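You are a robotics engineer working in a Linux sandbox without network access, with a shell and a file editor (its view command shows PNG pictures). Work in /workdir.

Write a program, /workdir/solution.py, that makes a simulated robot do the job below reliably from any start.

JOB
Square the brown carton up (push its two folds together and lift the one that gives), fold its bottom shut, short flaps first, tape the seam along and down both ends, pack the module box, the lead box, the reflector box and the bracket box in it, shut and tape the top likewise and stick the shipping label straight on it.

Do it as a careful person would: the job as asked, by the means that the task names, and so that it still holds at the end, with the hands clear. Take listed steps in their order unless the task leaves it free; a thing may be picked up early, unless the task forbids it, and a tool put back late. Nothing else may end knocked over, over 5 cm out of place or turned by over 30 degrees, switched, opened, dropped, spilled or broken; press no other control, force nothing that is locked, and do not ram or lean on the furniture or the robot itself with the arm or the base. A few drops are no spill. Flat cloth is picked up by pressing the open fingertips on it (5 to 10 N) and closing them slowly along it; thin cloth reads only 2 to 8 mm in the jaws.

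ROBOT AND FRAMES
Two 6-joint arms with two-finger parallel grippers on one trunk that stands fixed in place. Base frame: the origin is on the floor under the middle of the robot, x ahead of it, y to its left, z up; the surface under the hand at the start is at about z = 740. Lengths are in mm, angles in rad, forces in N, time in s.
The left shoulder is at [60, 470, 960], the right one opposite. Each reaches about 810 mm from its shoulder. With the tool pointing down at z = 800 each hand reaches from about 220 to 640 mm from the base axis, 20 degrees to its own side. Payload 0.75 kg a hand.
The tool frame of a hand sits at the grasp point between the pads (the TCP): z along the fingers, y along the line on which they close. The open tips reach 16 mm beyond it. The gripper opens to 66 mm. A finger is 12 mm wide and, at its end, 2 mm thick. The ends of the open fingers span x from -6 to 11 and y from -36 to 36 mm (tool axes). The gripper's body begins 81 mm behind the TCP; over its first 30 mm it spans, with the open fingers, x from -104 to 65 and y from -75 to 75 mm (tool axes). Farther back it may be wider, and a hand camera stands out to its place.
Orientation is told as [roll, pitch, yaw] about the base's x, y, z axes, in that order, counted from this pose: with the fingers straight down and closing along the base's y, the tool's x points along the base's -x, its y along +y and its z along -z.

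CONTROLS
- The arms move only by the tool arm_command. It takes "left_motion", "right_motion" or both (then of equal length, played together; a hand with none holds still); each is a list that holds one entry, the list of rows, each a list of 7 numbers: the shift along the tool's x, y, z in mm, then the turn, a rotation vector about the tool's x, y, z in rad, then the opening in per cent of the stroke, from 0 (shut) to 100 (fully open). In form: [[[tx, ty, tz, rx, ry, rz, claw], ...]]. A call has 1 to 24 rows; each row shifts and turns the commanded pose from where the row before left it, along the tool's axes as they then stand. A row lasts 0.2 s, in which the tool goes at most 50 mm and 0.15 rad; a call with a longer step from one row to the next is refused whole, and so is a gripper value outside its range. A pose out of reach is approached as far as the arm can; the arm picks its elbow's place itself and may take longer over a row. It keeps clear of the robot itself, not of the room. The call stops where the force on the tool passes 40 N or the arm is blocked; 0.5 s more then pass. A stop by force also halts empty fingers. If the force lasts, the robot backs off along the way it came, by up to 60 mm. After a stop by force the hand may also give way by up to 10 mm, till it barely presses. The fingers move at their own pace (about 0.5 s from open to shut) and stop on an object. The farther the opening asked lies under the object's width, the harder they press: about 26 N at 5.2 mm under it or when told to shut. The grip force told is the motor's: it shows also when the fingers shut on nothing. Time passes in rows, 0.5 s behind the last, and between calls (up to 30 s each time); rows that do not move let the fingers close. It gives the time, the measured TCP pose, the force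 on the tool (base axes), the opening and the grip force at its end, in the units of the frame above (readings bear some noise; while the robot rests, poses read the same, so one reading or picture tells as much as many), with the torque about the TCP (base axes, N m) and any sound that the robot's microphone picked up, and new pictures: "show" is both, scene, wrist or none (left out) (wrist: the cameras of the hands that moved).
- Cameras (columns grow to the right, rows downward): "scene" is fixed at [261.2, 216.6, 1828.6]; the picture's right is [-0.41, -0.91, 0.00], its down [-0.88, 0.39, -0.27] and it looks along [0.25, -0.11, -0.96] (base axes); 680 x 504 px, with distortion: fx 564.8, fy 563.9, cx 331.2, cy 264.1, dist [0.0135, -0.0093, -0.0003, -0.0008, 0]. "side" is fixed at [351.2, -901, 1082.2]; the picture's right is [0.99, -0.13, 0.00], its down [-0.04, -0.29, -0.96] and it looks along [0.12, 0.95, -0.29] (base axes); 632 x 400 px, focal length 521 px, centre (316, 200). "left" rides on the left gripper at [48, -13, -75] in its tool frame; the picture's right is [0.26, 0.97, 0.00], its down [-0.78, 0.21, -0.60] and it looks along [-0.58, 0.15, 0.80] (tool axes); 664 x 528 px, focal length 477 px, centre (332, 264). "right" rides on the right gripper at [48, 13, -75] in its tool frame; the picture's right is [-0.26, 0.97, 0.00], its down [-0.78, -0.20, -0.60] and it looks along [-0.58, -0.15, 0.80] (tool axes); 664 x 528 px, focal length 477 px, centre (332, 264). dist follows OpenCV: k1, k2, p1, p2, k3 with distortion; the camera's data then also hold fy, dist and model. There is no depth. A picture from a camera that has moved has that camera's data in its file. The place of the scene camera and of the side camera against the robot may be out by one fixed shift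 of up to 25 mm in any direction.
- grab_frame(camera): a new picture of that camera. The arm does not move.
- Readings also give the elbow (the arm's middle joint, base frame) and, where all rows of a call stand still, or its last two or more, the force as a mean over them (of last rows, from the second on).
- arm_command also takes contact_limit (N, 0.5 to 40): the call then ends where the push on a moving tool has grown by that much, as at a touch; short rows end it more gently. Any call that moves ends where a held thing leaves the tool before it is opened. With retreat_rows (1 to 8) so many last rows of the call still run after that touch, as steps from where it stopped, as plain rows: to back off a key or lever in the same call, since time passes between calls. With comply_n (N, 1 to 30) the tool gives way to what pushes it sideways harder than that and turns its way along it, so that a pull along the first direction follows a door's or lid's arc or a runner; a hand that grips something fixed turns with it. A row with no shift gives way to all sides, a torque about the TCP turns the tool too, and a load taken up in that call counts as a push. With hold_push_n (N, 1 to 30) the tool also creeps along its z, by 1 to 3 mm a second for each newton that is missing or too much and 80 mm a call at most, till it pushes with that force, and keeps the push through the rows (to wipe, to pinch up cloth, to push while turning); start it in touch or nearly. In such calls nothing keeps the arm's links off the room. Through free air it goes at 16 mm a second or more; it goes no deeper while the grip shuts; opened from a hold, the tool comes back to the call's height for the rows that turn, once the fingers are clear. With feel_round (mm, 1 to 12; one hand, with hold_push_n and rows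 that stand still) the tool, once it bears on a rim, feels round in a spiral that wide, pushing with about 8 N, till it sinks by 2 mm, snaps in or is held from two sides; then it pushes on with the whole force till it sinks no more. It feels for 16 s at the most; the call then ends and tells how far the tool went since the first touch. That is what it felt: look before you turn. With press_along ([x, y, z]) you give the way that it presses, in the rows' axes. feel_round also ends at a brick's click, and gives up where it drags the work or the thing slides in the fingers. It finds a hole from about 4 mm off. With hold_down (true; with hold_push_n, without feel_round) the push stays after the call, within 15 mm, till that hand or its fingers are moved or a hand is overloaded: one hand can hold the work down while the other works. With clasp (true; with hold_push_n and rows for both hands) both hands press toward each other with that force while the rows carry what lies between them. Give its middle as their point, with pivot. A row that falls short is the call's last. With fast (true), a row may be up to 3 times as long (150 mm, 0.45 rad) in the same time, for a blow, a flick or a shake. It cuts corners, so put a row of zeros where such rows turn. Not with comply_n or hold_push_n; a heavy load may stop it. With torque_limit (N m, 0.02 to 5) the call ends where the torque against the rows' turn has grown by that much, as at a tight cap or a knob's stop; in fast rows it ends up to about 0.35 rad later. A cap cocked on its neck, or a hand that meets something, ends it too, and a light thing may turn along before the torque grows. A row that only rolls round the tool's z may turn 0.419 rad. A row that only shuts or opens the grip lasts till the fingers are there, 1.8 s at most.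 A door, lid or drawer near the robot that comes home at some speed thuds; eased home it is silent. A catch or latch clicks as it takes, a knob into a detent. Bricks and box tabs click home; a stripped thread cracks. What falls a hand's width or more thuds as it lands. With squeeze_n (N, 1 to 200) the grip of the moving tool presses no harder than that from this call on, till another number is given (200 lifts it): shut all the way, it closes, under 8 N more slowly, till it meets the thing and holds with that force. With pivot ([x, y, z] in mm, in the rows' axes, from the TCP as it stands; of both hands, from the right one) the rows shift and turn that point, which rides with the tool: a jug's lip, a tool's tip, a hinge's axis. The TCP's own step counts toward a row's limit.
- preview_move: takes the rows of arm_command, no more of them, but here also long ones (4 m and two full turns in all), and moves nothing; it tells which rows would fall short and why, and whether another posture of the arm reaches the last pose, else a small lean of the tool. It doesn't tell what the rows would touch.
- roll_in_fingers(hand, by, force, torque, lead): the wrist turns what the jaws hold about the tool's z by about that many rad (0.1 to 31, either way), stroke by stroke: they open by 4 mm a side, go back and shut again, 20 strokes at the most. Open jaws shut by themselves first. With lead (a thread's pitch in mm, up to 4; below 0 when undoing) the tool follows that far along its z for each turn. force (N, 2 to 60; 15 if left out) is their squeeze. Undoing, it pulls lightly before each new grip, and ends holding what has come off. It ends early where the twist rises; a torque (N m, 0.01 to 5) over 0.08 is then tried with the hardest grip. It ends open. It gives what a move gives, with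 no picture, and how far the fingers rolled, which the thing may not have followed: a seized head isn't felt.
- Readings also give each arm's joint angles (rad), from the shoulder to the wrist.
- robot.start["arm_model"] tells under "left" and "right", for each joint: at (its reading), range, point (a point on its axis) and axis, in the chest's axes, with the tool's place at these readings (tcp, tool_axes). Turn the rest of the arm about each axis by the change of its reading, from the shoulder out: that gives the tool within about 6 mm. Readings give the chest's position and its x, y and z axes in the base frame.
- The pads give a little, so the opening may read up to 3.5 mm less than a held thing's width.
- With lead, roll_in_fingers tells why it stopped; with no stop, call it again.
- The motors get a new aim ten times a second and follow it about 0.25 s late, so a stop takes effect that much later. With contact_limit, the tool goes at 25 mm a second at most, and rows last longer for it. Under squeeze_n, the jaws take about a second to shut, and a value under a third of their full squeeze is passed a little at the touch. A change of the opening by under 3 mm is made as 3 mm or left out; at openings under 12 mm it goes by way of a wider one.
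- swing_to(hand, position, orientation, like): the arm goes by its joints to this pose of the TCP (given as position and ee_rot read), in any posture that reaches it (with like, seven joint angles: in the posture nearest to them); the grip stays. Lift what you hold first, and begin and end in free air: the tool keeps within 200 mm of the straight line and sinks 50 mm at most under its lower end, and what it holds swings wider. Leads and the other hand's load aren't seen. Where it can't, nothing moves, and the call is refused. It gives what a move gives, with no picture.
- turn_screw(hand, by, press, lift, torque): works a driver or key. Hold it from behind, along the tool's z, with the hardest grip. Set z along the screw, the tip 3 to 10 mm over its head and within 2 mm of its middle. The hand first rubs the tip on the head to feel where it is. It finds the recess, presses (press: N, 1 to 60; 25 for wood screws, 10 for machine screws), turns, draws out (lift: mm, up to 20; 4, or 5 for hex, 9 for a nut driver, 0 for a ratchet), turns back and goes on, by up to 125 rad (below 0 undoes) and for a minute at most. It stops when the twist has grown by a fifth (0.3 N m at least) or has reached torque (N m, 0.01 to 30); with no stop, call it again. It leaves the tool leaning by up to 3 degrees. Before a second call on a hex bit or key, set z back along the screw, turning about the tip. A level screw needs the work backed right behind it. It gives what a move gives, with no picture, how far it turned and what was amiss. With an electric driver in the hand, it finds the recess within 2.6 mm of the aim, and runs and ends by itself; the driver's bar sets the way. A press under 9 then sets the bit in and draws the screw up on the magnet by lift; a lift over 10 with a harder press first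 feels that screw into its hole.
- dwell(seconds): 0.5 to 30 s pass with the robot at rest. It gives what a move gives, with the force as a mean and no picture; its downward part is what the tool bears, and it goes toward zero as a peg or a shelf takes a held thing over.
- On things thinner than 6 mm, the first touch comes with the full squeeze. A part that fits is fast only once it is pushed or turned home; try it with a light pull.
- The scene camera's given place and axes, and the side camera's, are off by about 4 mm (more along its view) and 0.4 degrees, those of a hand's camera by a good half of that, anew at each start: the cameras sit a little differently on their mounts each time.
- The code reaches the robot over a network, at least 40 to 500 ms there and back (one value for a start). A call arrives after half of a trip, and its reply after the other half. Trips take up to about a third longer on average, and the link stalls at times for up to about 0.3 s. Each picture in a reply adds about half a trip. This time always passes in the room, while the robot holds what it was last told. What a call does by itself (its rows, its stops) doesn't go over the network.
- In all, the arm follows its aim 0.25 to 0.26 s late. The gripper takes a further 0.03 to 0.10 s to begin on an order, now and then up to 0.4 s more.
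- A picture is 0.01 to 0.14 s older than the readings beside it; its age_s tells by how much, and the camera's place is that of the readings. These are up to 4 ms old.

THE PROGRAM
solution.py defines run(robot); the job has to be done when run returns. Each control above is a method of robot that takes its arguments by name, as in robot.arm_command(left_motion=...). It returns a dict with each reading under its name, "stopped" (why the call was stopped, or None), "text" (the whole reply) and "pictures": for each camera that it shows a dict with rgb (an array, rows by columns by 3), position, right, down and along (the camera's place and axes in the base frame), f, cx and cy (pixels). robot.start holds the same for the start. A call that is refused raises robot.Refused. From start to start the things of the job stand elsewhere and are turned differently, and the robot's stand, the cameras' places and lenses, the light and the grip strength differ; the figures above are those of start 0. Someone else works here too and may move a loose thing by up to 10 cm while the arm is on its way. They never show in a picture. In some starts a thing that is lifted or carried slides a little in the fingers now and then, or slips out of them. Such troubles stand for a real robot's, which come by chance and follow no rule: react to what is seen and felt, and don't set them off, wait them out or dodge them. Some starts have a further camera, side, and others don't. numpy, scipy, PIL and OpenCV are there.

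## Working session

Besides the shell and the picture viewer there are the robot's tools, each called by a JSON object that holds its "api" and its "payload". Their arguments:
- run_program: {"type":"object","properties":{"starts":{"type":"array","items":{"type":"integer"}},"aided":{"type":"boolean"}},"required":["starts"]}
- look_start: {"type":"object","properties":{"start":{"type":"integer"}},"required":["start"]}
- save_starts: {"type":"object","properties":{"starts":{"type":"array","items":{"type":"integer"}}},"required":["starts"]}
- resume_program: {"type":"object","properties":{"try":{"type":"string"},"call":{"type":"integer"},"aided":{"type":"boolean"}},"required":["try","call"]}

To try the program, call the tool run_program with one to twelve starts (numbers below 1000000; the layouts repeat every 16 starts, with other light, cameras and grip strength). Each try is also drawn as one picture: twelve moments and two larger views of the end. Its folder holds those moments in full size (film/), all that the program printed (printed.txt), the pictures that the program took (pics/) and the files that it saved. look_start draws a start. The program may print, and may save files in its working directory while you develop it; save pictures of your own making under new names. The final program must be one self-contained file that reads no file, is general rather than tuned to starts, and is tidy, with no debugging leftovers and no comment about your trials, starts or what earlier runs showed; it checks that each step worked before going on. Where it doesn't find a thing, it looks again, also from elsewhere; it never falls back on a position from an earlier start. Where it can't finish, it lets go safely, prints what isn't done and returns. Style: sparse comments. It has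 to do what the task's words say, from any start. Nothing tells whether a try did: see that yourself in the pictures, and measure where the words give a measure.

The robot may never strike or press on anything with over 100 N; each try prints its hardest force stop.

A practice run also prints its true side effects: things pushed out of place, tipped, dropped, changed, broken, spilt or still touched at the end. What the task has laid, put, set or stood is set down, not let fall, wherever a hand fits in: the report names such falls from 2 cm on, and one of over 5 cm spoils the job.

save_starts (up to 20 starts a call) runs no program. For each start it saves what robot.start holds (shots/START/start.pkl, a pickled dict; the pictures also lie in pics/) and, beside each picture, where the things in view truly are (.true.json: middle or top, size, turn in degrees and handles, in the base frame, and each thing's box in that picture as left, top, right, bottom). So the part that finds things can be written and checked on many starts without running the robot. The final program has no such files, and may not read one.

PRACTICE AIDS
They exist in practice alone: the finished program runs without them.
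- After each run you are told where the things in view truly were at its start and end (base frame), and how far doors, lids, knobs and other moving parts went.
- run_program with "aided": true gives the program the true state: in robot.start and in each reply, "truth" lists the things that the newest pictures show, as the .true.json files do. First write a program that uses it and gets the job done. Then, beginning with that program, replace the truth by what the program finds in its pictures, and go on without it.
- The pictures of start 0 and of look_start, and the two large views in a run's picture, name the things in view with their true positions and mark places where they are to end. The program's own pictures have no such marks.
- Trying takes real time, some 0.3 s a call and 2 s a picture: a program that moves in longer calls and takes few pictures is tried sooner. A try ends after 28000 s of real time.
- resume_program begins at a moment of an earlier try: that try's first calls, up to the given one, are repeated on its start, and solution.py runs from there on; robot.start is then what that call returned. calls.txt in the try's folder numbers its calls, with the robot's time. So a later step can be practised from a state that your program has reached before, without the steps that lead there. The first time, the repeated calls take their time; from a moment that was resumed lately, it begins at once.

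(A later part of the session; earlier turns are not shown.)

```bash
cd /workdir && cat src/a_core.py
```

```text
"""Squares up, tapes, packs, shuts and labels the shipping carton with two soft arms."""
from contextlib import suppress
from itertools import combinations, product

import cv2
import numpy as np
from scipy.ndimage import gaussian_filter1d, map_coordinates
from scipy.optimize import least_squares
from scipy.spatial.transform import Rotation

TABLE = 740.0
EX, EY, EZ = np.eye(3)
DOWN = np.diag([-1.0, 1.0, -1.0])
rad = np.radians


class Failed(Exception):
    """A step could not be done."""


def check(condition, trouble):
    if not condition:
        raise Failed(trouble)


# ---------------------------------------------------------------- geometry

def vec(*values):
    return np.array(values, float)


def unit(v):
    return np.asarray(v, float) / np.linalg.norm(v)


def wrap(angle, period=2 * np.pi):
    return (angle + period / 2) % period - period / 2


def rot_x(a):
    c, s = np.cos(a), np.sin(a)
    return np.array([[1, 0, 0], [0, c, -s], [0, s, c]])


def rot_y(a):
    c, s = np.cos(a), np.sin(a)
    return np.array([[c, 0, s], [0, 1, 0], [-s, 0, c]])


def rot_z(a):
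    c, s = np.cos(a), np.sin(a)
    return np.array([[c, -s, 0], [s, c, 0], [0, 0, 1]])


def from_rotvec(v):
    return cv2.Rodrigues(np.array(v, float))[0]


def to_rotvec(R):
    return Rotation.from_matrix(R).as_rotvec()


def pose(p=(0, 0, 0), R=np.eye(3)):
    T = np.eye(4)
    T[:3, :3], T[:3, 3] = R, p
    return T


def inv(T):
    return pose(-T[:3, :3].T @ T[:3, 3], T[:3, :3].T)


def apply(T, points):
    return np.asarray(points, float) @ T[:3, :3].T + T[:3, 3]


def shifted(T, d):
    return pose(T[:3, 3] + d, T[:3, :3])


def nudged(T, x):
    """T moved by x[:3] and turned about its own origin by x[3:], both in base axes."""
    return pose(T[:3, 3] + x[:3], from_rotvec(x[3:6]) @ T[:3, :3])


def planar(x, y, yaw, z=TABLE):
    return pose((x, y, z), rot_z(yaw))


def heading(T):
    return np.arctan2(T[1, 0], T[0, 0])


def azimuth_of(direction):
    return np.degrees(np.arctan2(direction[1], direction[0]))


def blend(A, B, t):
    turn = to_rotvec(A[:3, :3].T @ B[:3, :3])
    return pose(A[:3, 3] + t * (B[:3, 3] - A[:3, 3]), A[:3, :3] @ from_rotvec(t * turn))


def apart(A, B):
    return np.linalg.norm(A[:3, 3] - B[:3, 3]), np.linalg.norm(to_rotvec(A[:3, :3].T @ B[:3, :3]))


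def tool_axes(along, across):
    """Tool orientation with the fingers along `along`, closing as near along `across` as can be."""
    z = unit(along)
    x = unit(np.cross(across, z))
    return np.column_stack([x, np.cross(z, x), z])


def line(A, B, step=20.0, turn=0.09):
    """Poses from A (left out) to B."""
    d, a = apart(A, B)
    n = max(1, int(np.ceil(max(d / step, a / turn))))
    return [blend(A, B, (k + 1) / n) for k in range(n)]


def through(poses, step=20.0, turn=0.09):
    return [T for A, B in zip(poses, poses[1:]) for T in line(A, B, step, turn)]


# ---------------------------------------------------------------- arms

UPPER, FORE, HAND, CRANK = 305.9, 300.0, 199.7, 0.1974
LOW = vec(-3.054, -1.815, 0.035, -3.054, -1.832, -3.054)
HIGH = vec(3.054, 1.221, 3.106, 3.054, 2.199, 3.054)
STROKE = 66.0
TIP = vec(3, 0, 16)
# mass (kg) of upper arm, forearm, wrist and hand
MASSES = (0.8, 0.85, 0.15, 0.75)
# joint stiffness in N m per rad
STIFFNESS = vec(155, 210, 300, 80, 120, 30)


def margin(q):
    return min((q - LOW).min(), (HIGH - q).min())


class Arm:
    """Kinematics of one arm, its calibration, and what it was last told."""

    def __init__(self, name, start):
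        self.name = name
        self.side = 1 if name == "left" else -1
        model = start["arm_model"][name]
        self.shoulder = vec(*model["point"][1]) + start["chest position"]
        self.calibrate(np.zeros(18))
        self.read(start)
        self.q = np.delete(model["at"], 2)
        self.aim, self.way, self.trim = self.q.copy(), np.zeros(6), np.zeros(6)
        self.told = self.forward(self.q)
        self.claw = 100.0
        self.load = []
        self.carried = np.zeros((0, 3))
        self.mount = inv(self.told) @ camera_pose(start["pictures"][name])

    def calibrate(self, x):
        """x: joint zeros, shift and turn of the arm's foot, shift and turn of its camera."""
        self.zero = x[:6]
        self.foot = pose(self.shoulder + x[6:9], from_rotvec(x[9:12])) @ pose(-self.shoulder)
        self.lens = pose(x[12:15], from_rotvec(x[15:18]))

    def read(self, reply):
        self.q = np.delete(reply[self.name + "_joint angles"], 2)
        R = Rotation.from_euler("xyz", reply[self.name + "_ee_rot"]).as_matrix() @ DOWN
        for q in self.backward(pose(reply[self.name + "_position"], R)):
            if np.abs(wrap(q - self.q)).max() < 0.05:
                self.q = self.q + wrap(q - self.q)
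        self.width, self.squeeze = reply[self.name + "_gripper_width"], reply[self.name + "_gripper_force"]
        self.force = vec(*reply[self.name + "_contact_force"])

    def links(self, q):
        """Joint axes, elbow, wrist and tool orientation of the nominal arm."""
        m = -self.side
        A = rot_z(m * q[0])
        B = A @ rot_y(q[1] + q[2])
        C = B @ rot_z(m * q[3])
        R = C @ rot_y(q[4]) @ rot_z(m * q[5])
        elbow = self.shoulder + UPPER * (A @ rot_y(q[1] + CRANK))[:, 2]
        axes = np.array([m * EZ, A[:, 1], A[:, 1], m * B[:, 2], C[:, 1], m * R[:, 2]])
        return axes, elbow, elbow + FORE * B[:, 2], R

    def forward(self, q):
        _, _, wrist, R = self.links(q)
        return pose(wrist + HAND * R[:, 2], R)

    def backward(self, T):
        m = -self.side
        d = T[:3, 3] - HAND * T[:3, 2] - self.shoulder
        c = (d @ d - UPPER ** 2 - FORE ** 2) / (2 * UPPER * FORE)
        if abs(c) > 1:
            return []
        bend = np.arccos(c)
        lean = np.arctan2(np.hypot(d[0], d[1]), d[2]) - np.arctan2(FORE * np.sin(bend), UPPER + FORE * c)
        yaw = np.arctan2(d[1], d[0])
        M = (rot_z(yaw) @ rot_y(lean + bend)).T @ T[:3, :3]
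        return [vec(m * yaw, lean - CRANK, bend + CRANK, m * np.arctan2(s * M[1, 2], s * M[0, 2]),
                    s * np.arccos(np.clip(M[2, 2], -1, 1)), m * np.arctan2(s * M[2, 1], -s * M[2, 0]))
                for s in (1, -1)]

    def place(self, q=None):
        """True pose of the tool at these joint readings."""
        return self.foot @ self.forward((self.q if q is None else q) + self.zero)

    def goal(self):
        return self.place(self.aim)

    def miss(self):
        """How far the fingertips rest from their aim."""
        return apply(self.place(), TIP) - apply(self.goal(), TIP)

    def postures(self, T):
        return [q - self.zero for q in self.backward(inv(self.foot) @ T)]

    def solve(self, T, near):
        """The joint readings for a true pose that go on from `near`; None if out of reach."""
        found = [near + wrap(q - near) for q in self.postures(T)]
        if not found:
            return None
        q = min(found, key=lambda q: np.abs(q - near).sum())
        # At the wrist's dead point the forearm need not roll.
        roll = (q[3] - near[3]) * (abs(q[4]) < 0.05)
        return q + (0, 0, 0, -roll, q[4] * (np.cos(roll) - 1), roll)

    def torque(self, q, force, point, first=5):
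        """Joint torques (N m) from a force at a point carried by joint `first`."""
        axes, elbow, wrist, _ = self.links(q)
        centres = np.array([self.shoulder, self.shoulder, elbow, wrist, wrist, wrist])
        t = (axes * np.cross(point - centres, force)).sum(1) / 1000
        t[first + 1:] = 0
        return t

    def lag(self, q, way):
        """How far each joint rests from its command, by gravity and by friction against `way`."""
        _, elbow, wrist, R = self.links(q)
        centres = (0.3 * self.shoulder + 0.7 * elbow, 0.4 * elbow + 0.6 * wrist,
                   wrist + 40 * R[:, 2], wrist + R @ (-12, 0, 100))
        t = sum(self.torque(q, -9.81 * m * EZ, c, j) for m, c, j in zip(MASSES, centres, (1, 2, 4, 5)))
        sag = vec(0, 0.23 + 0.145 * t[1], 0.25, 0.57 * t[3], 0.47 * t[4], 0)
        return rad(sag - way * vec(0.19, 0.51 + 0.078 * t[1], 0.52, 0.2, 0.25, 0.22))

    def command_for(self, q, load=()):
        """Takes q as the next aim and gives the angles to tell; a load is (force, point in the tool)."""
        self.way = np.clip(self.way + (q - self.aim) / rad(0.07), -1, 1)
        self.aim = q
        T = self.forward(q)
        bend = sum(self.torque(q, f, apply(T, p)) for f, p in (*self.load, *load)) / STIFFNESS
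        told = q - self.lag(q, self.way) - bend + self.trim
        return np.clip(told, LOW + vec(0, 0, CRANK + 0.03, 0, 0, 0), HIGH)


def camera_pose(picture):
    return pose(picture["position"], Rotation.from_matrix(
        np.column_stack([picture["right"], picture["down"], picture["along"]])).as_matrix())


class Rig:
    """Moves the arms along true poses and takes calibrated pictures."""

    def __init__(self, robot):
        self.robot = robot
        self.left, self.right = Arm("left", robot.start), Arm("right", robot.start)
        self.arms = (self.left, self.right)
        self.scene_error = np.zeros(6)
        self.white = {}
        self.heard = ""

    def call(self, name, **arguments):
        reply = getattr(self.robot, name)(**arguments)
        self.heard += " ".join(row for row in reply["text"].splitlines() if row.startswith("heard"))
        if "left_position" in reply:
            for arm in self.arms:
                arm.read(reply)
        return reply

    def other(self, arm):
        return self.right if arm is self.left else self.left

    def swing(self, arm, q):
        """A move through free air to these joint readings; False if the robot refuses it."""
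        before = arm.aim, arm.way, arm.trim
        arm.trim = np.zeros(6)
        told = arm.command_for(q)
        T = arm.forward(told)
        try:
            reply = self.call("swing_to", hand=arm.name, position=T[:3, 3].tolist(),
                              orientation=Rotation.from_matrix(T[:3, :3] @ DOWN).as_euler("xyz").tolist(),
                              like=np.insert(told, 2, 0).tolist())
        except self.robot.Refused:
            arm.aim, arm.way, arm.trim = before
            return False
        arm.told = T
        if reply["stopped"]:
            self.resume(arm)
            raise Failed(reply["stopped"])
        return True

    def resume(self, arm):
        """After a stop, the command lies where the tool has got to."""
        arm.aim, arm.way, arm.trim = arm.q.copy(), np.zeros(6), np.zeros(6)
        arm.told = arm.forward(arm.q)

    def play(self, paths, openings=None, loads=None, **options):
        """Plays true poses, a row each, on one arm or both. openings and loads go by arm and row."""
        n = max(len(path) for path in paths.values())
        told = {}
        for arm, path in paths.items():
            qs = [arm.aim]
            for T in list(path) + [path[-1]] * (n - len(path)):
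                q = arm.solve(T, qs[-1])
                if q is None or margin(q) < -0.03:
                    raise Failed(f"the {arm.name} hand cannot reach {T[:3, 3].round()}")
                qs.append(q)
            told[arm] = qs[1:]
        for arm, qs in told.items():
            extra = (loads or {}).get(arm, [()] * n)
            told[arm] = [arm.forward(arm.command_for(q, e)) for q, e in zip(qs, extra)]
        rows = {arm: [] for arm in paths}
        for k in range(n):
            steps = [apart(arm.told, told[arm][k]) for arm in paths]
            parts = max(1, int(np.ceil(max(max(d / 48, a / 0.145) for d, a in steps))))
            for arm in paths:
                begin = arm.told
                if openings:
                    arm.claw = float(min(100, 100 * openings[arm][k] / STROKE))
                for j in range(parts):
                    T = blend(begin, told[arm][k], (j + 1) / parts)
                    D = inv(arm.told) @ T
                    rows[arm].append([*D[:3, 3].tolist(), *to_rotvec(D[:3, :3]).tolist(), arm.claw])
                    arm.told = T
        total = len(next(iter(rows.values())))
        size = int(np.ceil(total / np.ceil(total / 24)))
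        for k in range(0, total, size):
            reply = self.call("arm_command", **{arm.name + "_motion": [r[k:k + size]] for arm, r in rows.items()}, **options)
            if reply["stopped"]:
                for arm in paths:
                    self.resume(arm)
                raise Failed(reply["stopped"])

    def move(self, arm, *poses, step=25.0, turn=0.1, **options):
        self.play({arm: through([arm.goal(), *poses], step, turn)}, **options)

    def wait(self, seconds):
        for _ in range(int(np.ceil(seconds / 30))):
            self.call("dwell", seconds=min(seconds, 30))

    def grip(self, arm, opening):
        """Opens or shuts the fingers to so many mm and gives the width they come to."""
        arm.claw = float(np.clip(100 * opening / STROKE, 0, 100))
        self.call("arm_command", **{arm.name + "_motion": [[[0, 0, 0, 0, 0, 0, arm.claw]] * 3]})
        return arm.width

    def settle(self, *arms, within=1.5, rounds=3):
        """Trims the commands till the free arms rest on their aims."""
        for _ in range(rounds):
            off = [arm for arm in arms if apart(arm.place(), arm.goal())[0] > within]
            if not off:
                break
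            for arm in off:
                error = arm.aim - arm.q
                arm.trim = arm.trim + np.clip(error, -0.06, 0.06) * np.abs(arm.way)
                arm.way = np.where(np.abs(error) > rad(0.04), np.sign(error), arm.way)
            self.play({arm: [arm.goal()] for arm in off})

    def look(self, arm=None):
        """A picture from an arm's camera or, with no arm, from the scene camera."""
        name = arm.name if arm else "scene"
        picture = self.call("grab_frame", camera=name)["pictures"][name]
        view = View(picture, self.white.get(name), arm)
        if arm:
            view.q = arm.solve(arm.foot @ view.T @ inv(arm.mount), arm.q)
            view.q = arm.q if view.q is None else view.q + arm.zero
            view.T = arm.place(view.q) @ arm.lens @ arm.mount
        else:
            view.T = nudged(view.T, self.scene_error)
        return view
```

```bash
cd /workdir && cat src/b_room.py
```

```text
# ---------------------------------------------------------------- room to move

RING = np.array([(np.cos(a), np.sin(a)) for a in rad(np.arange(7.5, 360, 15))])


def beyond(a, b):
    """The signed distance from a corner, given the distances from its two sides."""
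    return np.where((a > 0) & (b > 0), np.sqrt(a * a + b * b), np.maximum(a, b))


class Solid:
    """A box about the origin of T, its upright edges rounded off by `radius`."""

    def __init__(self, T, size, radius=0.0):
        self.T, self.size, self.radius = T, vec(*size), radius

    def corners(self):
        ring = RING if self.radius else RING[3::6]
        ring = np.sign(ring) * (self.size[:2] / 2 - self.radius) + self.radius * ring
        return apply(self.T, [(x, y, z * self.size[2] / 2) for z in (-1, 1) for x, y in ring])

    def points(self, spacing=22):
        return apply(self.T, block(*[(-half, half) for half in self.size / 2], spacing))


def surface(solids):
    return np.vstack([solid.corners() if solid.radius else solid.points(30) for solid in solids])


def distances(solids, points):
    """For each point, its signed distance from the nearest solid."""
    T, half = np.array([s.T for s in solids], np.float32), np.array([s.size / 2 for s in solids], np.float32)
    radius = np.array([[s.radius] for s in solids], np.float32)
    local = T[:, :3, :3].transpose(0, 2, 1) @ (np.float32(points).reshape(-1, 3).T - T[:, :3, 3:])
    x, y, z = (np.abs(local) - half[..., None]).transpose(1, 0, 2)
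    return beyond(beyond(x + radius, y + radius) - radius, z).min(0)


def block(xs, ys, zs, spacing=22):
    axes = [np.linspace(a, b, 2 + int(abs(b - a) / spacing)) for a, b in (xs, ys, zs)]
    return np.stack(np.meshgrid(*axes), -1).reshape(-1, 3)


BODY = np.vstack([block((-21, 21), (-76, 76), (-98, -75)), block((24, 64), (-24, 24), (-92, -73)),
                  block((-108, -40), (-22, 22), (-136, -99)), block((-38, 30), (-25, 25), (-215, -110), 35)])
PLATE = Solid(pose((-20, 0, 808)), (400, 1300, 50))
TOP = Solid(pose((600, 0, TABLE - 50)), (1000, 3000, 100))


def finger_points(opening, spared=0.0):
    """Points on both fingers, leaving out the last `spared` mm."""
    points = []
    for back in np.linspace(spared, 66, 6):
        t = back / 66
        for x in (-3 - 23 * t, 3, 9 + 18 * t):
            for y in (opening / 2 + 8 * t, opening / 2 + 2.5 + 27 * t):
                points += [(x, y, 16 - back), (x, -y, 16 - back)]
    return np.array(points)


OPEN_HAND, SHUT_HAND = (np.vstack([BODY, finger_points(opening)]) for opening in (STROKE, 0))


def room(poses, points, solids):
    """The least distance between the solids and these points of a tool at these poses."""
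    return float(distances(solids, np.vstack([apply(T, points) for T in poses])).min())


def tip_at(point, R, tip=TIP):
    """The tool pose that has this tip at this point."""
    return pose(vec(*point) - R @ tip, R)


def posture_for(arm, poses, near=None, bend=0):
    """The posture at the first pose from which the arm passes through them all with most to spare; bend: the wrist's sign."""
    best = (-1.0, None)
    for first in arm.postures(poses[0]):
        q, spare = first, 1.0 if bend * first[4] >= 0 else -1.0
        for T in poses:
            last, q = q, arm.solve(T, q)
            if q is None:
                spare = -1.0
                break
            spare = min(spare, margin(q), 0.6 * (q[2] - 0.33), 0.7 - np.abs(q - last).max(),
                        0.09 + abs(q[4]) * (q[4] * last[4] > 0))
        if near is not None:
            way = np.abs(first - near).sum()
            spare = max(spare - 0.01 * way, min(spare - 0.04, 0.0) - 0.001 * way)
        if spare > best[0]:
            best = (spare, first)
    return best


def lean(azimuth, tilt):
    """A direction `tilt` degrees off straight down, toward `azimuth` degrees."""
    a, t = rad(azimuth), rad(tilt)
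    return vec(np.sin(t) * np.cos(a), np.sin(t) * np.sin(a), -np.cos(t))


def stance(azimuth, tilt, roll=0.0):
    """Tool axes for a leaning hand; with no roll its fingers lie side by side, the camera underneath."""
    return tool_axes(lean(azimuth, tilt), vec(-np.sin(rad(azimuth)), np.cos(rad(azimuth)), 0)) @ rot_z(rad(roll))


def touch(point, normal, R, out=0.0):
    """The pose in which shut fingertips meet a face at this point."""
    return tip_at(point + normal * (out + np.abs(normal @ R)[:2] @ (6, 2.25)), R)


def rate(arm, options, points, solids, enough=20.0, moving=(), bend=0):
    """Of (cost, poses, tag) options, the one that the arm passes best: its whole cost, tag and first posture."""
    ranked = []
    for cost, poses, tag in options:
        if np.linalg.norm(np.array(poses)[:, :3] @ (0, 0, -HAND, 1) - arm.shoulder, axis=1).max() > UPPER + FORE + 10:
            continue
        clear = min(room(poses, points, solids), room(poses, OPEN_HAND, [PLATE]),
                    *(room([T], points, there) for T, there in zip(poses, moving)))
        if clear > 4:
            ranked.append((cost + 2 * max(0.0, 1 - clear / enough) ** 2, poses, tag))
    best = None
    for cost, poses, tag in sorted(ranked, key=lambda option: option[0]):
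        if best and cost > best[0]:
            break
        spare, q = posture_for(arm, poses[:1] + through(poses, 20, 0.15), arm.aim, bend)
        cost += 3 * max(0.0, 1 - spare / 0.25) ** 2
        if spare > -0.02 and (best is None or cost < best[0]):
            best = (cost, tag, q)
    check(best, f"the {arm.name} hand finds no way to get there")
    return best


def choose(*arguments):
    return rate(*arguments)[1:]


def cheapest(plan, candidates, tried=30):
    """Of (least cost, candidate) pairs, the result of the plan that costs least; plan gives (cost, result)."""
    best, trouble = None, Failed("there is no room")
    for least, candidate in sorted(candidates, key=lambda pair: pair[0])[:tried]:
        if best and least > best[0] - 0.2:
            break
        try:
            cost, result = plan(candidate)
        except Failed as why:
            trouble = why
            continue
        if best is None or least + cost < best[0]:
            best = (least + cost, result)
    if best is None:
        raise trouble
    return best[1]


def hand_solids(T, opening):
    return [Solid(T @ pose((3, 0, 2)), (26, opening + 20, 28)), Solid(T @ pose((0, 0, -42)), (54, opening + 56, 64)),
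            Solid(T @ pose((0, 0, -86)), (44, 154, 26)), Solid(T @ pose((44, 0, -83)), (44, 50, 24)),
            Solid(T @ pose((-50, 0, -117)), (122, 48, 42)), Solid(T @ pose((0, 0, -165)), (70, 70, 110), 20)]


def arm_solids(arm):
    _, elbow, wrist, _ = arm.links(arm.aim)
    fore = pose((elbow + wrist) / 2, tool_axes(wrist - elbow, vec(0.3, 1, 0.1)))
    upper = pose((elbow + arm.shoulder) / 2, tool_axes(elbow - arm.shoulder, vec(0.3, 1, 0.1)))
    return [Solid(fore, (70, 70, FORE + 50), 30), Solid(upper, (80, 80, UPPER + 50), 30),
            *hand_solids(arm.goal(), arm.width)]


def clearance(arm, q, points, solids):
    """The least room that the hand, what it carries and the forearm have in this posture."""
    _, elbow, wrist, R = arm.links(q + arm.zero)
    P = np.vstack([points @ R.T + wrist + HAND * R[:, 2], np.linspace(elbow, wrist, 7)])
    least = distances(solids, apply(arm.foot, P))
    return min(least[:-7].min(), least[-7:].min() - 38)


def displaced(arm, q, shift, back=0.0):
    found = arm.solve(shifted(arm.place(q) @ pose((0, 0, -back)), shift), q)
    fits = found is not None and margin(found) > 0 and found[2] > min(0.65, q[2] - 0.02) and np.abs(found - q).max() < 1.2
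    return found if fits else None


def escape(arm, q, room_at, want):
    """Postures that lead from q out of a tight place by its widest passage."""
    steps = [tuple(d) for d in block((-1, 1), (-1, 1), (0, 1), 1.1)]
    ahead, seen = [(room_at(q), room_at(q), (0, 0, 0), [q])], {(0, 0, 0)}
    while ahead and len(seen) < 900:
        ahead.sort(key=lambda node: node[0] + 0.1 * node[1])
        least, here, cell, way = ahead.pop()
        if here >= want:
            return way
        for near in {tuple(np.add(cell, step)) for step in steps} - seen:
            seen.add(near)
            found = displaced(arm, q, 12 * vec(*near))
            there = 0 if found is None else room_at(found)
            if there > min(6, least - 2) and found is not None:
                ahead.append((min(least, there), there, near, way + [found]))
    return [q]


def route(arm, start, goal, room_at, want, tries):
    """Postures that lead from start to goal by straight joint moves with room to spare, or None."""
    def tool(q):
        return arm.forward(q)[:3, 3]

    ends = [(tool(q), min(room_at(q), want) - 4) for q in (start, goal)]

    def free(a, b):
        n = 2 + int(np.abs((b - a) * (620, 620, 500, 200, 250, 110)).sum() / 35)
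        for t in sorted(np.linspace(0, 1, n), key=lambda t: abs(t - 0.5)):
            q = a + t * (b - a)
            if room_at(q) < min([want] + [least + 0.15 * np.linalg.norm(tool(q) - p) for p, least in ends]):
                return False
        return True

    if free(start, goal):
        return [goal]
    lifts = [(60, 0), (0, 70), (120, 30), (60, 110), (200, 60), (280, 110)]
    outs, ins = ([end] + [q for q in (displaced(arm, end, up * EZ, back) for up, back in lifts) if q is not None and free(end, q)]
                 for end in (start, goal))
    pairs = sorted(((i, j) for i in range(len(outs)) for j in range(len(ins))), key=sum)
    for i, j in pairs[1:]:
        if free(outs[i], ins[j]):
            return [outs[i]] * (i > 0) + [ins[j]] * (j > 0) + [goal]
    rng = np.random.default_rng(0)
    for _ in range(tries):
        a, b = outs[rng.integers(len(outs))], ins[rng.integers(len(ins))]
        via = a + rng.uniform(0.2, 0.8, 6) * (b - a) + rng.normal(0, 0.3, 6) - vec(0, 0.3, 0, 0, 0, 0)
        if margin(via) > 0.05 and via[2] > 0.65 and free(a, via) and free(via, b):
            return [a, via, b, goal]
    return None


def glide(rig, arm, goal):
    """Goes to a posture by rows, squarely across the wrist's dead point where that lies between. Tells whether it gets there."""
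    stops = [arm.aim, goal]
    if arm.aim[4] * goal[4] < 0:
        middle = arm.aim + (goal - arm.aim) * arm.aim[4] / (arm.aim[4] - goal[4])
        stops[1:1] = [middle + np.copysign(0.15, q[4]) * np.eye(6)[4] for q in stops]
    elif abs(arm.aim[4]) < 0.15:
        stops[1:1] = [arm.aim + np.copysign(0.15, goal[4]) * np.eye(6)[4]]
    rig.play({arm: [arm.place(q) for a, b in zip(stops, stops[1:])
                    for q in np.linspace(a, b, 2 + int(np.abs(b - a).max() / 0.1))[1:]]})
    if np.abs(arm.q - goal).max() < 0.4:
        return True
    rig.resume(arm)
    return False


def travel(rig, arm, goal, solids, level=False):
    """Takes the arm through free air to a posture, if need be with its fingers level. Tells whether it gets there."""
    points = np.vstack([BODY, finger_points(max(arm.width, arm.claw * STROKE / 100)), arm.carried])
    other = arm_solids(rig.other(arm))
    solids = [*solids, PLATE, TOP, *other]
    check(clearance(arm, goal, points, other) > 0, f"the other arm is in the {arm.name} arm's way")

    def room_at(q):
        return min(clearance(arm, q, points, solids), 400 * (0.36 - level * abs(arm.links(q)[3][2, 2])))

    for loose, want, tries in ((-1e3, 28, 0), (40, 28, 150), (40, 12, 250)):
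        out, into = (escape(arm, q, room_at, loose) for q in (arm.aim, goal))
        way = route(arm, out[-1], into[-1], room_at, want, tries)
        if way:
            break
    check(way, f"the {arm.name} arm finds no free way")
    if out[1:]:
        rig.play({arm: [arm.place(q) for q in out[1:]]})
    for q in way:
        first = arm.aim
        n = int(np.ceil(np.abs((q - first) * (1, 1, 1, 0.6, 0.8, 0.3)).max() / 0.7 - 1e-3))
        for k in range(1, n + 1):
            between = first + (q - first) * k / n
            if k < n and abs(between[4]) < 0.15:
                between[4] = np.copysign(0.15, between[4])
            if not (rig.swing(arm, between) or glide(rig, arm, between)):
                return False
    if into[1:]:
        rig.play({arm: [arm.place(q) for q in into[-2::-1]]})
    return True
```

```bash
cd /workdir && cat src/e_things.py
```

```text
# ---------------------------------------------------------------- the things of the job

BOXES = {"module box": (150, 58, 36), "lead box": (80, 55, 30),
         "reflector box": (70, 52, 22), "bracket box": (76, 44, 32)}
# hue from, hue to, least saturation
TINTS = {"module box": (17, 37, 0.5), "lead box": (41, 66, 0.36), "reflector box": (-18, 14, 0.29),
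         "bracket box": (210, 242, 0.38), "tape gun": (-18, 14, 0.42)}
# the white panel that parts a box's colour
PRINT_WIDTH = 30
WEIGHTS = {"module box": 1.5, "lead box": 0.6, "reflector box": 0.3, "bracket box": 0.6, "tape gun": 3.5, "label": 0.0}
ROLLER, ROLL, HANDLE = vec(142, -50, 0), vec(37, 9.5, 0), vec(-88.5, -18, 0)
GUN_LEVEL, LABEL_LEVEL = 29.0, 75.0
LABEL = (114, 76, 0.4)
BOARD, BOARD_LEAN = (427, 305), rad(30)
CARD_THICK = 3.4
# heights of the long flaps' hinges, standing on the open top flaps and on the shut bottom
BOTTOM_UP, UPRIGHT = FLAP + HEIGHT, HEIGHT + CARD_THICK / 2


def gun_solids(T):
    return [Solid(T @ pose(ROLL), (106, 106, 58), 53), Solid(T @ pose(HANDLE), (130, 22, 34)),
            Solid(T @ pose(ROLLER), (24, 24, 54), 12), Solid(T @ pose((108, -22, 0), rot_z(-0.6)), (85, 44, 54))]


def gun_red(T, view):
    """What shows of its handle and hub; on its back a plate covers part of each."""
    if apply(inv(T), view.T[:3, 3])[2] < -150:
        return [Solid(T @ pose(HANDLE - 9 * EX), (111, 19, 28), 3), Solid(T @ pose((36, 34, -24)), (50, 19, 2), 9)]
    return [Solid(T @ pose(HANDLE), (129, 22, 34), 3), Solid(T @ pose(ROLL + 24.5 * EZ), (72, 72, 2), 36)]


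def ways_to_lie(name):
    """A thing's sizes and its poses over a place on the table. The gun may also stand on its roll and handle."""
    if name == "tape gun":
        return [(None, pose(GUN_LEVEL * EZ)), (None, pose((GUN_LEVEL - 3) * EZ, rot_x(np.pi))),
                (None, pose(48.5 * EZ, rot_x(-np.pi / 2) @ rot_z(rad(-21))))]
    if name == "label":
        return [(vec(*LABEL), pose(LABEL_LEVEL * EZ))]
    a, b, c = BOXES[name]
    return [(vec(*size), pose(size[2] / 2 * EZ)) for size in ((a, b, c), (a, c, b), (b, c, a))]


def with_roll(view, hidden, guesses, lie):
    """Those guesses at the gun's place that have its roll where the picture is orange or red."""
    warm = view.tinted(-18, 48, 0.42) | hidden
    rolls = [view.shade(gun_solids(planar(*x) @ lie)[:1]) for x in guesses]
    return [x for x, roll in zip(guesses, rolls) if warm[roll].sum() > 0.3 * roll.sum()]


def board_plate(T, thick=4.0):
    return [Solid(T @ pose(R=rot_y(BOARD_LEAN)) @ pose((thick / 2, 0, BOARD[1] / 2)), (thick, *BOARD))]


class Carton:
    """Where the carton is and how it is folded. Its frame has x along the seam and z toward the open end.

    Sides 0 to 3 face +y, -x, -y and +x. Angles are in degrees.
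    """

    def __init__(self, place, level=BOTTOM_UP, angle=90.0, lying=False, short=0.0, long=0.0):
        self.place, self.level, self.angle, self.lying = place, level, angle, lying
        self.short, self.long = short, long

    def but(self, **changes):
        return Carton(**{**vars(self), **changes})

    def facing_away(self):
        """The same carton with its x pointing away from the robot."""
        return self.but(place=self.place @ pose(R=rot_z(np.pi * (self.place[0, 0] < 0))))

    def frame(self):
        """A lying carton's place is the middle of the wall beneath, with x toward its top flaps."""
        if not self.lying:
            return self.place
        a = rad(self.angle)
        return self.place @ pose((RIM_X, -WIDTH / 2 * np.cos(a), WIDTH / 2 * np.sin(a) + CARD_THICK),
                                 np.column_stack([-EY, EZ, -EX]))

    def top(self):
        """A frame in the middle of the shut flaps' upper face."""
        return self.place @ pose((0, 0, self.level + CARD_THICK / 2))

    def corner(self, k):
        a = rad(self.angle)
        ahead = LENGTH / 2 * (1 - 2 * (k % 2)) + WIDTH / 2 * np.cos(a)
        return vec(ahead, WIDTH / 2 * np.sin(a), 0) * (1 - 2 * (k % 4 // 2))

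    def wall(self, k):
        """A frame at the foot of a side, in the middle of the card, with x inward."""
        a, b = self.corner(k), self.corner(k + 1)
        along = unit(a - b)
        inward = np.cross(along, EZ)
        return self.frame() @ pose((a + b - CARD_THICK * inward) / 2, np.column_stack([inward, along, EZ]))

    def flap(self, k, fold):
        """A frame in a flap's hinge, with z along the flap and x out of its inner face."""
        return self.wall(k) @ pose((0, 0, self.level - 4 * (k % 2)), rot_y(rad(fold)))

    def panels(self, thick=CARD_THICK, sides=range(4)):
        """Walls and flaps, thickened outward."""
        found, out = [], (CARD_THICK - thick) / 2
        for k in sides:
            span, fold = (WIDTH, self.short) if k % 2 else (LENGTH, self.long)
            overlap = 2 * CARD_THICK * np.sin(rad(self.angle))
            found += [Solid(self.wall(k) @ pose((out, 0, self.level / 2)), (thick, span + overlap, self.level)),
                      Solid(self.flap(k, fold) @ pose((out, 0, FLAP / 2)), (thick, span - 6, FLAP))]
        return found

    def seen(self):
        floor = [Solid(self.place @ pose((0, 0, 4)), (LENGTH, WIDTH, 8))] * int(self.level == UPRIGHT)
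        return self.panels() + floor

    def bulk(self, spare=0.0):
        T = self.place
        corners = apply(inv(T), np.vstack([panel.corners() for panel in self.panels()]))
        low, high = corners.min(0), corners.max(0)
        return Solid(T @ pose((low + high) / 2), high - low + 2 * spare)

    def cover(self):
        """Solids that cover it in a picture, with all that is in it."""
        if self.long > -20:
            return [self.bulk()]
        return self.panels(14) + [self.but(long=0.0).bulk()]


def flat_values(T):
    return vec(T[0, 3], T[1, 3], heading(T))


class Job:
    """What is known of the table, and the looking that keeps it up to date."""

    def __init__(self, rig):
        self.rig = rig
        self.rng = np.random.default_rng(1)
        self.carton = self.board = self.edge = self.span = self.feeder = self.label = None
        self.places, self.sizes = {}, {name: vec(*size) for name, size in {**BOXES, "label": LABEL}.items()}
        self.loose = ["tape gun", "label", *BOXES]
        self.packed = {}
        self.held = {}
        self.way_back = {}
        self.last_seen, self.doubted, self.gone = {}, {}, set()
        # How unlikely it is that a box stands so high.
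        self.unlikely = {(name, height): 0.06 * (height > size[2]) for name, size in BOXES.items() for height in size}
        self.gun_home, self.gun_dropped, self.strip_laid, self.flipped = None, False, False, False

    def body(self, name, T):
        return gun_solids(T) if name == "tape gun" else [Solid(T, self.sizes[name])]

    def things(self, *skip):
        feeder = [Solid(self.feeder @ pose((36, 0, -LABEL_LEVEL / 2)), (112, 124, LABEL_LEVEL))] if self.feeder is not None else []
        return feeder + [solid for name, T in self.places.items() if name not in skip
                         for solid in ([Solid(T, LABEL + vec(6, 6, 20))] if name == "label" else self.body(name, T))]

    def solids(self, *skip):
        """All that stands on the table but the carton."""
        return self.things(*skip) + board_plate(self.board, 120.0)

    def in_hands(self, skip=None):
        return [solid for arm, (name, hold) in self.held.items() if arm is not skip
                for solid in self.body(name, arm.place() @ inv(hold))]

    def take_up(self, arm, name, hold):
        """Notes that a hand holds a thing; hold is the tool's pose in the thing's frame."""
        self.held[arm] = name, hold
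        self.places.pop(name, None)
        arm.carried = surface(self.body(name, inv(hold)))
        arm.load = [(-WEIGHTS[name] * EZ, apply(inv(hold), (15 * (name == "tape gun"), 0, 0)))]

    def let_go(self, arm):
        self.held.pop(arm, None)
        arm.carried, arm.load = np.zeros((0, 3)), []

    def lose(self, arm):
        name, hold = self.held[arm]
        self.last_seen[name] = np.r_[(arm.place() @ inv(hold))[:2, 3], TABLE]
        self.gun_dropped |= name == "tape gun"
        self.unlikely.update({(name, height): 0.0 for height in BOXES.get(name, ())[:2]})
        self.let_go(arm)

    def check_grip(self, arm):
        name, hold = self.held[arm]
        if arm.width < 12:
            self.lose(arm)
            raise Failed(f"the {name} has slipped out of the fingers")

    def put_back(self, arm):
        """Sets what a hand holds down where it came from."""
        name, hold = self.held[arm]
        places, opening = self.way_back[arm]
        way = [T @ hold for T in places[1:]]
        self.go(arm, posture_for(arm, way[::-1], arm.aim, -(name == "tape gun"))[1])
        self.rig.play({arm: way[::-1]})
        self.let_go(arm)
        self.rig.grip(arm, opening)
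        self.places[name] = places[0]
        self.rig.move(arm, way[0] @ pose((0, 0, -60)), step=12)

    def go(self, arm, posture, opening=None):
        """Takes an arm through free air to a posture."""
        if opening is not None and abs(arm.claw * STROKE / 100 - opening) > 1:
            self.rig.grip(arm, opening)
        carton = self.carton.panels() if self.carton.long < -20 else [self.carton.bulk()]
        # The gun's weight would twist it in fingers that point up or down.
        level = arm in self.held and self.held[arm][0] == "tape gun"
        check(any(travel(self.rig, arm, posture, self.solids() + self.in_hands(arm) + carton, level) for _ in range(3)),
              f"the {arm.name} arm has come to another posture")

    def park(self, *arms):
        for arm in arms or self.rig.arms:
            if arm not in self.held and np.abs(arm.aim - parked(arm)).max() > 0.05:
                self.go(arm, parked(arm))

    def peek(self, arm, target, directions, distance=260.0):
        """A hand camera's picture of the target; directions list (azimuth, tilt) as for lean, best first."""
        options = []
        for k, (azimuth, tilt) in enumerate(directions):
            for spin in (180, 0, 90, 270):
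                T = aim_camera(arm, target - distance * lean(azimuth, tilt), target, rad(azimuth + spin + 1))
                options.append((k / 4, [T], None))
        solids = self.solids() + self.in_hands() + [self.carton.bulk(), TOP] + arm_solids(self.rig.other(arm))
        self.go(arm, choose(arm, options, OPEN_HAND, solids, 40)[1], STROKE)
        self.rig.wait(0.5)
        return self.rig.look(arm)

    def overlook(self, arm, target):
        """A picture of the target from above, on the arm's side of it."""
        toward = azimuth_of(target - arm.shoulder)
        return self.peek(arm, target, [(toward + turn, tilt) for tilt in (30, 45, 15) for turn in (0, 30, -30)], 330)

    def hidden(self, view, solids):
        arms = [solid for arm in self.rig.arms if arm is not view.arm for solid in arm_solids(arm)]
        return grown(view.shade(arms + [PLATE]), 4) | grown(view.shade(solids), 2) | view.fingers()

    def on_table(self, point):
        return self.edge - 20 < point[0] < self.edge + 560 and abs(point[1]) < 720

    def patches(self, view, name):
        """Where a picture has this thing's colour, the middles of those patches, and where it could be hidden."""
        alike = [] if name == "label" else self.things(name, "label", *self.gone) + self.in_hands()
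        hidden = self.hidden(view, alike + self.carton.cover())
        gap = PRINT_WIDTH * view.focal[0] / (view.T[2, 3] - TABLE - 30) * (name in BOXES)
        return *blobs((view.pale() if name == "label" else view.tinted(*TINTS[name])) & ~hidden, 120, gap), hidden

    def sight(self, view, name, in_sight=0.6, elsewhere=0.8):
        """Looks for a thing in a picture, first where it was; so much of it has to show. Tells whether it is found."""
        mask, middles, hidden = self.patches(view, name)
        trials = [(size, lie, None, elsewhere) for size, lie in ways_to_lie(name)]
        if name in self.places:
            start = flat_values(self.places[name])
            trials.insert(0, (self.sizes.get(name), inv(planar(*start)) @ self.places[name], [start], in_sight))
        best, found = 0.0, None
        for size, lie, starts, least in trials:
            def shape(x):
                return gun_red(planar(*x) @ lie, view) if size is None else [Solid(planar(*x) @ lie, size)]

            if starts is None:
                parts = [solid.T[:3, 3] for solid in shape(np.zeros(3))]
                points = [(view.on_plane(middle, part[2]), part) for middle in middles for part in parts]
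                yaws = rad(np.arange(-180, 180, 15) if size is None else np.arange(-90, 90, 30))
                starts = [vec(*(p - rot_z(yaw) @ part)[:2], yaw) for p, part in points if self.on_table(p) for yaw in yaws]
                if size is None:
                    starts = with_roll(view, hidden, starts, lie)
            fit, share, x = best_fit(view, mask, hidden, shape, starts, (30, 30, 0.5), 3)
            fit += 0.08 * (lie[2, 2] < 0.5) - 0.04 * (name in BOXES and size[2] > BOXES[name][2])
            likely = fit - (self.unlikely[name, size[2]] if name in BOXES else 0.0)
            if fit > 0.82 and likely > best and share > least:
                best, found = likely + 0.01, (size, planar(*x) @ lie)
            if found and (best > 0.9 or name not in BOXES):
                break
        if found:
            self.note(view, name, *found)
        elif name in self.places:
            fit, share = self.still_there(view, name)
            if fit < 0.5 and share > 0.6:
                self.gone.add(name)
        return bool(found)

    def note(self, view, name, size, place):
        before, self.places[name], self.last_seen[name] = self.places.get(name), place, place[:3, 3]
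        self.gone.discard(name)
        if name == "tape gun":
            moved_by_others = before is not None and apart(before, place)[0] > 50
            if self.gun_home is None or moved_by_others:
                self.gun_home = place
        elif name in BOXES:
            self.sizes[name] = size
        else:
            self.places[name] = self.feeder = toward_feeder(view, place)

    def sight_carton(self, view, expected, free=(), wide=True):
        """Fits each of these cartons to a picture, with some of its angles free. Gives the best, or None."""
        mask = cv2.GaussianBlur(view.warmth(), (0, 0), 0.7) > 0.052
        if self.label is not None:
            mask |= blobs(view.pale() & ~view.shade(board_plate(self.board)), 300)[0]
        hidden = self.hidden(view, self.things("label") + self.in_hands() + board_plate(self.board))
        spread = (30, 30, 0.3, *[15] * len(free))
        shifts = [np.r_[dx, dy, rad(turn), [0] * len(free)] for dx in range(-120, 121, 40)
                  for dy in range(-120, 121, 40) for turn in (-40, -20, 0, 20, 40)]
        best = (0.88, None)
        for steps in ([0], shifts)[:1 + wide]:
            for carton in expected:
                def moved(x):
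                    return carton.but(place=planar(*x[:3]), **dict(zip(free, x[3:])))

                first = np.r_[flat_values(carton.place), [getattr(carton, name) for name in free]]
                fit, share, x = best_fit(view, mask, hidden, lambda v: moved(v).seen(),
                                         [first + step for step in steps], spread, 4)
                if fit > best[0] and share > (0.3 if wide else 0.12 * (view.arm is None)):
                    best = (fit, moved(x))
            if best[0] > 0.93:
                break
        return best[1]

    def sight_fixtures(self, view):
        """Finds the table's edges and the instruction board."""
        xs, ys = np.arange(120, 700, 2.0), np.arange(-800, 800, 4.0)
        top = view.flatten(pose((0, 0, TABLE)), xs, ys, np.float32(view.tinted(185, 240, 0.09)))
        self.edge = xs[np.argmax(np.convolve(top[:, np.abs(ys) < 450].mean(1) > 0.25, np.ones(10))[9:] > 9.5)]
        self.span = ys[top[xs > self.edge].mean(0) > 0.2][[0, -1]]
        guesses = [vec(self.edge + dx, y, 0) for dx in (440, 490, 540) for y in range(-200, 201, 80)]
        fit, _, x = best_fit(view, blobs(view.pale(), 6000)[0], self.hidden(view, []),
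                             lambda v: board_plate(planar(*v)), guesses, (40, 60, 0.2))
        check(fit > 0.75, "the instruction board is not in sight")
        self.board = planar(*x)

    def doubt(self, name, place):
        """Calls for another look at a thing, unless that has found it at this very place before."""
        before, self.doubted[name] = self.doubted.get(name), place
        check(before is not None and apart(before, place)[0] < 8, f"the {name} was moved")

    def still_there(self, view, name):
        """How well a picture shows a thing where it was, and how much of that place is in sight."""
        T, (mask, _, hidden) = self.places[name], self.patches(view, name)
        return agreement(view, gun_red(T, view) if name == "tape gun" else self.body(name, T), mask, hidden)

    def glance(self):
        """Makes sure, from where the arms are, that nothing has been moved meanwhile."""
        view = self.rig.look()
        for name, T in [(name, self.places[name]) for name in self.loose if name in self.places]:
            fit, share = self.still_there(view, name)
            if fit < 0.7 and self.sight(view, name, 0.85):
                check(apart(T, self.places[name])[0] < 25, f"the {name} was moved")
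            elif fit < 0.3 and share > 0.6:
                self.doubt(name, T)
        seen = self.sight_carton(view, [self.carton], wide=False)
        if seen is None:
            seen = self.sight_carton(view, [self.carton])
        if seen is not None and apart(seen.place, self.carton.place)[0] > 25:
            self.doubt("carton", self.carton.place)

    def find(self, name, view):
        """Finds a thing in the scene picture or, failing that, with the hands' cameras.
        One that the carton hides is taken to be where it was last seen, till a hand misses it there."""
        if self.sight(view, name) or name in self.places and self.still_there(view, name)[1] < 0.6:
            return
        spots = [vec(self.edge + dx, y, TABLE) for y in (300, -300, 500, -500, 100, -100) for dx in (120, 300)]
        last = self.last_seen.get(name)
        for spot in spots if last is None else [last] + sorted(spots, key=lambda spot: np.linalg.norm(spot - last)):
            arm = self.rig.left if spot[1] > 0 else self.rig.right
            try:
                found = arm not in self.held and self.sight(self.overlook(arm, spot), name)
            except Failed:
                continue
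            self.park(arm)
            if found:
                return
        raise Failed(f"the {name} is nowhere in sight")

    def survey(self, *expected, free=(), wanted=()):
        """Stands back and looks at the whole table. The carton has to be one of those expected."""
        self.park()
        view, expected = self.rig.look(), expected or [self.carton]
        for _ in range(2):
            for name in self.loose:
                self.sight(view, name)
            seen = self.sight_carton(view, expected, free)
            if seen is None or apart(seen.place, self.carton.place)[0] < 25:
                break
            self.carton = seen
        for arm in self.rig.arms:
            if seen is None and arm not in self.held:
                seen = self.sight_carton(self.overlook(arm, self.carton.bulk().T[:3, 3]), expected, free)
                self.park(arm)
        check(seen, "the carton is not as it should be")
        self.carton = seen
        for name in wanted:
            self.find(name, view)


def toward_feeder(view, T):
    """The label's frame, turned so that its x points to the dark feeder under it."""
    ends = [view.flatten(T, side * np.arange(63.0, 78, 3), np.arange(-40.0, 41, 8)).mean() for side in (1, -1)]
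    return T if ends[0] <= ends[1] else T @ pose(R=rot_z(np.pi))


def take_stock(job):
    job.sight_fixtures(job.rig.look())
    job.survey(wanted=job.loose)
```

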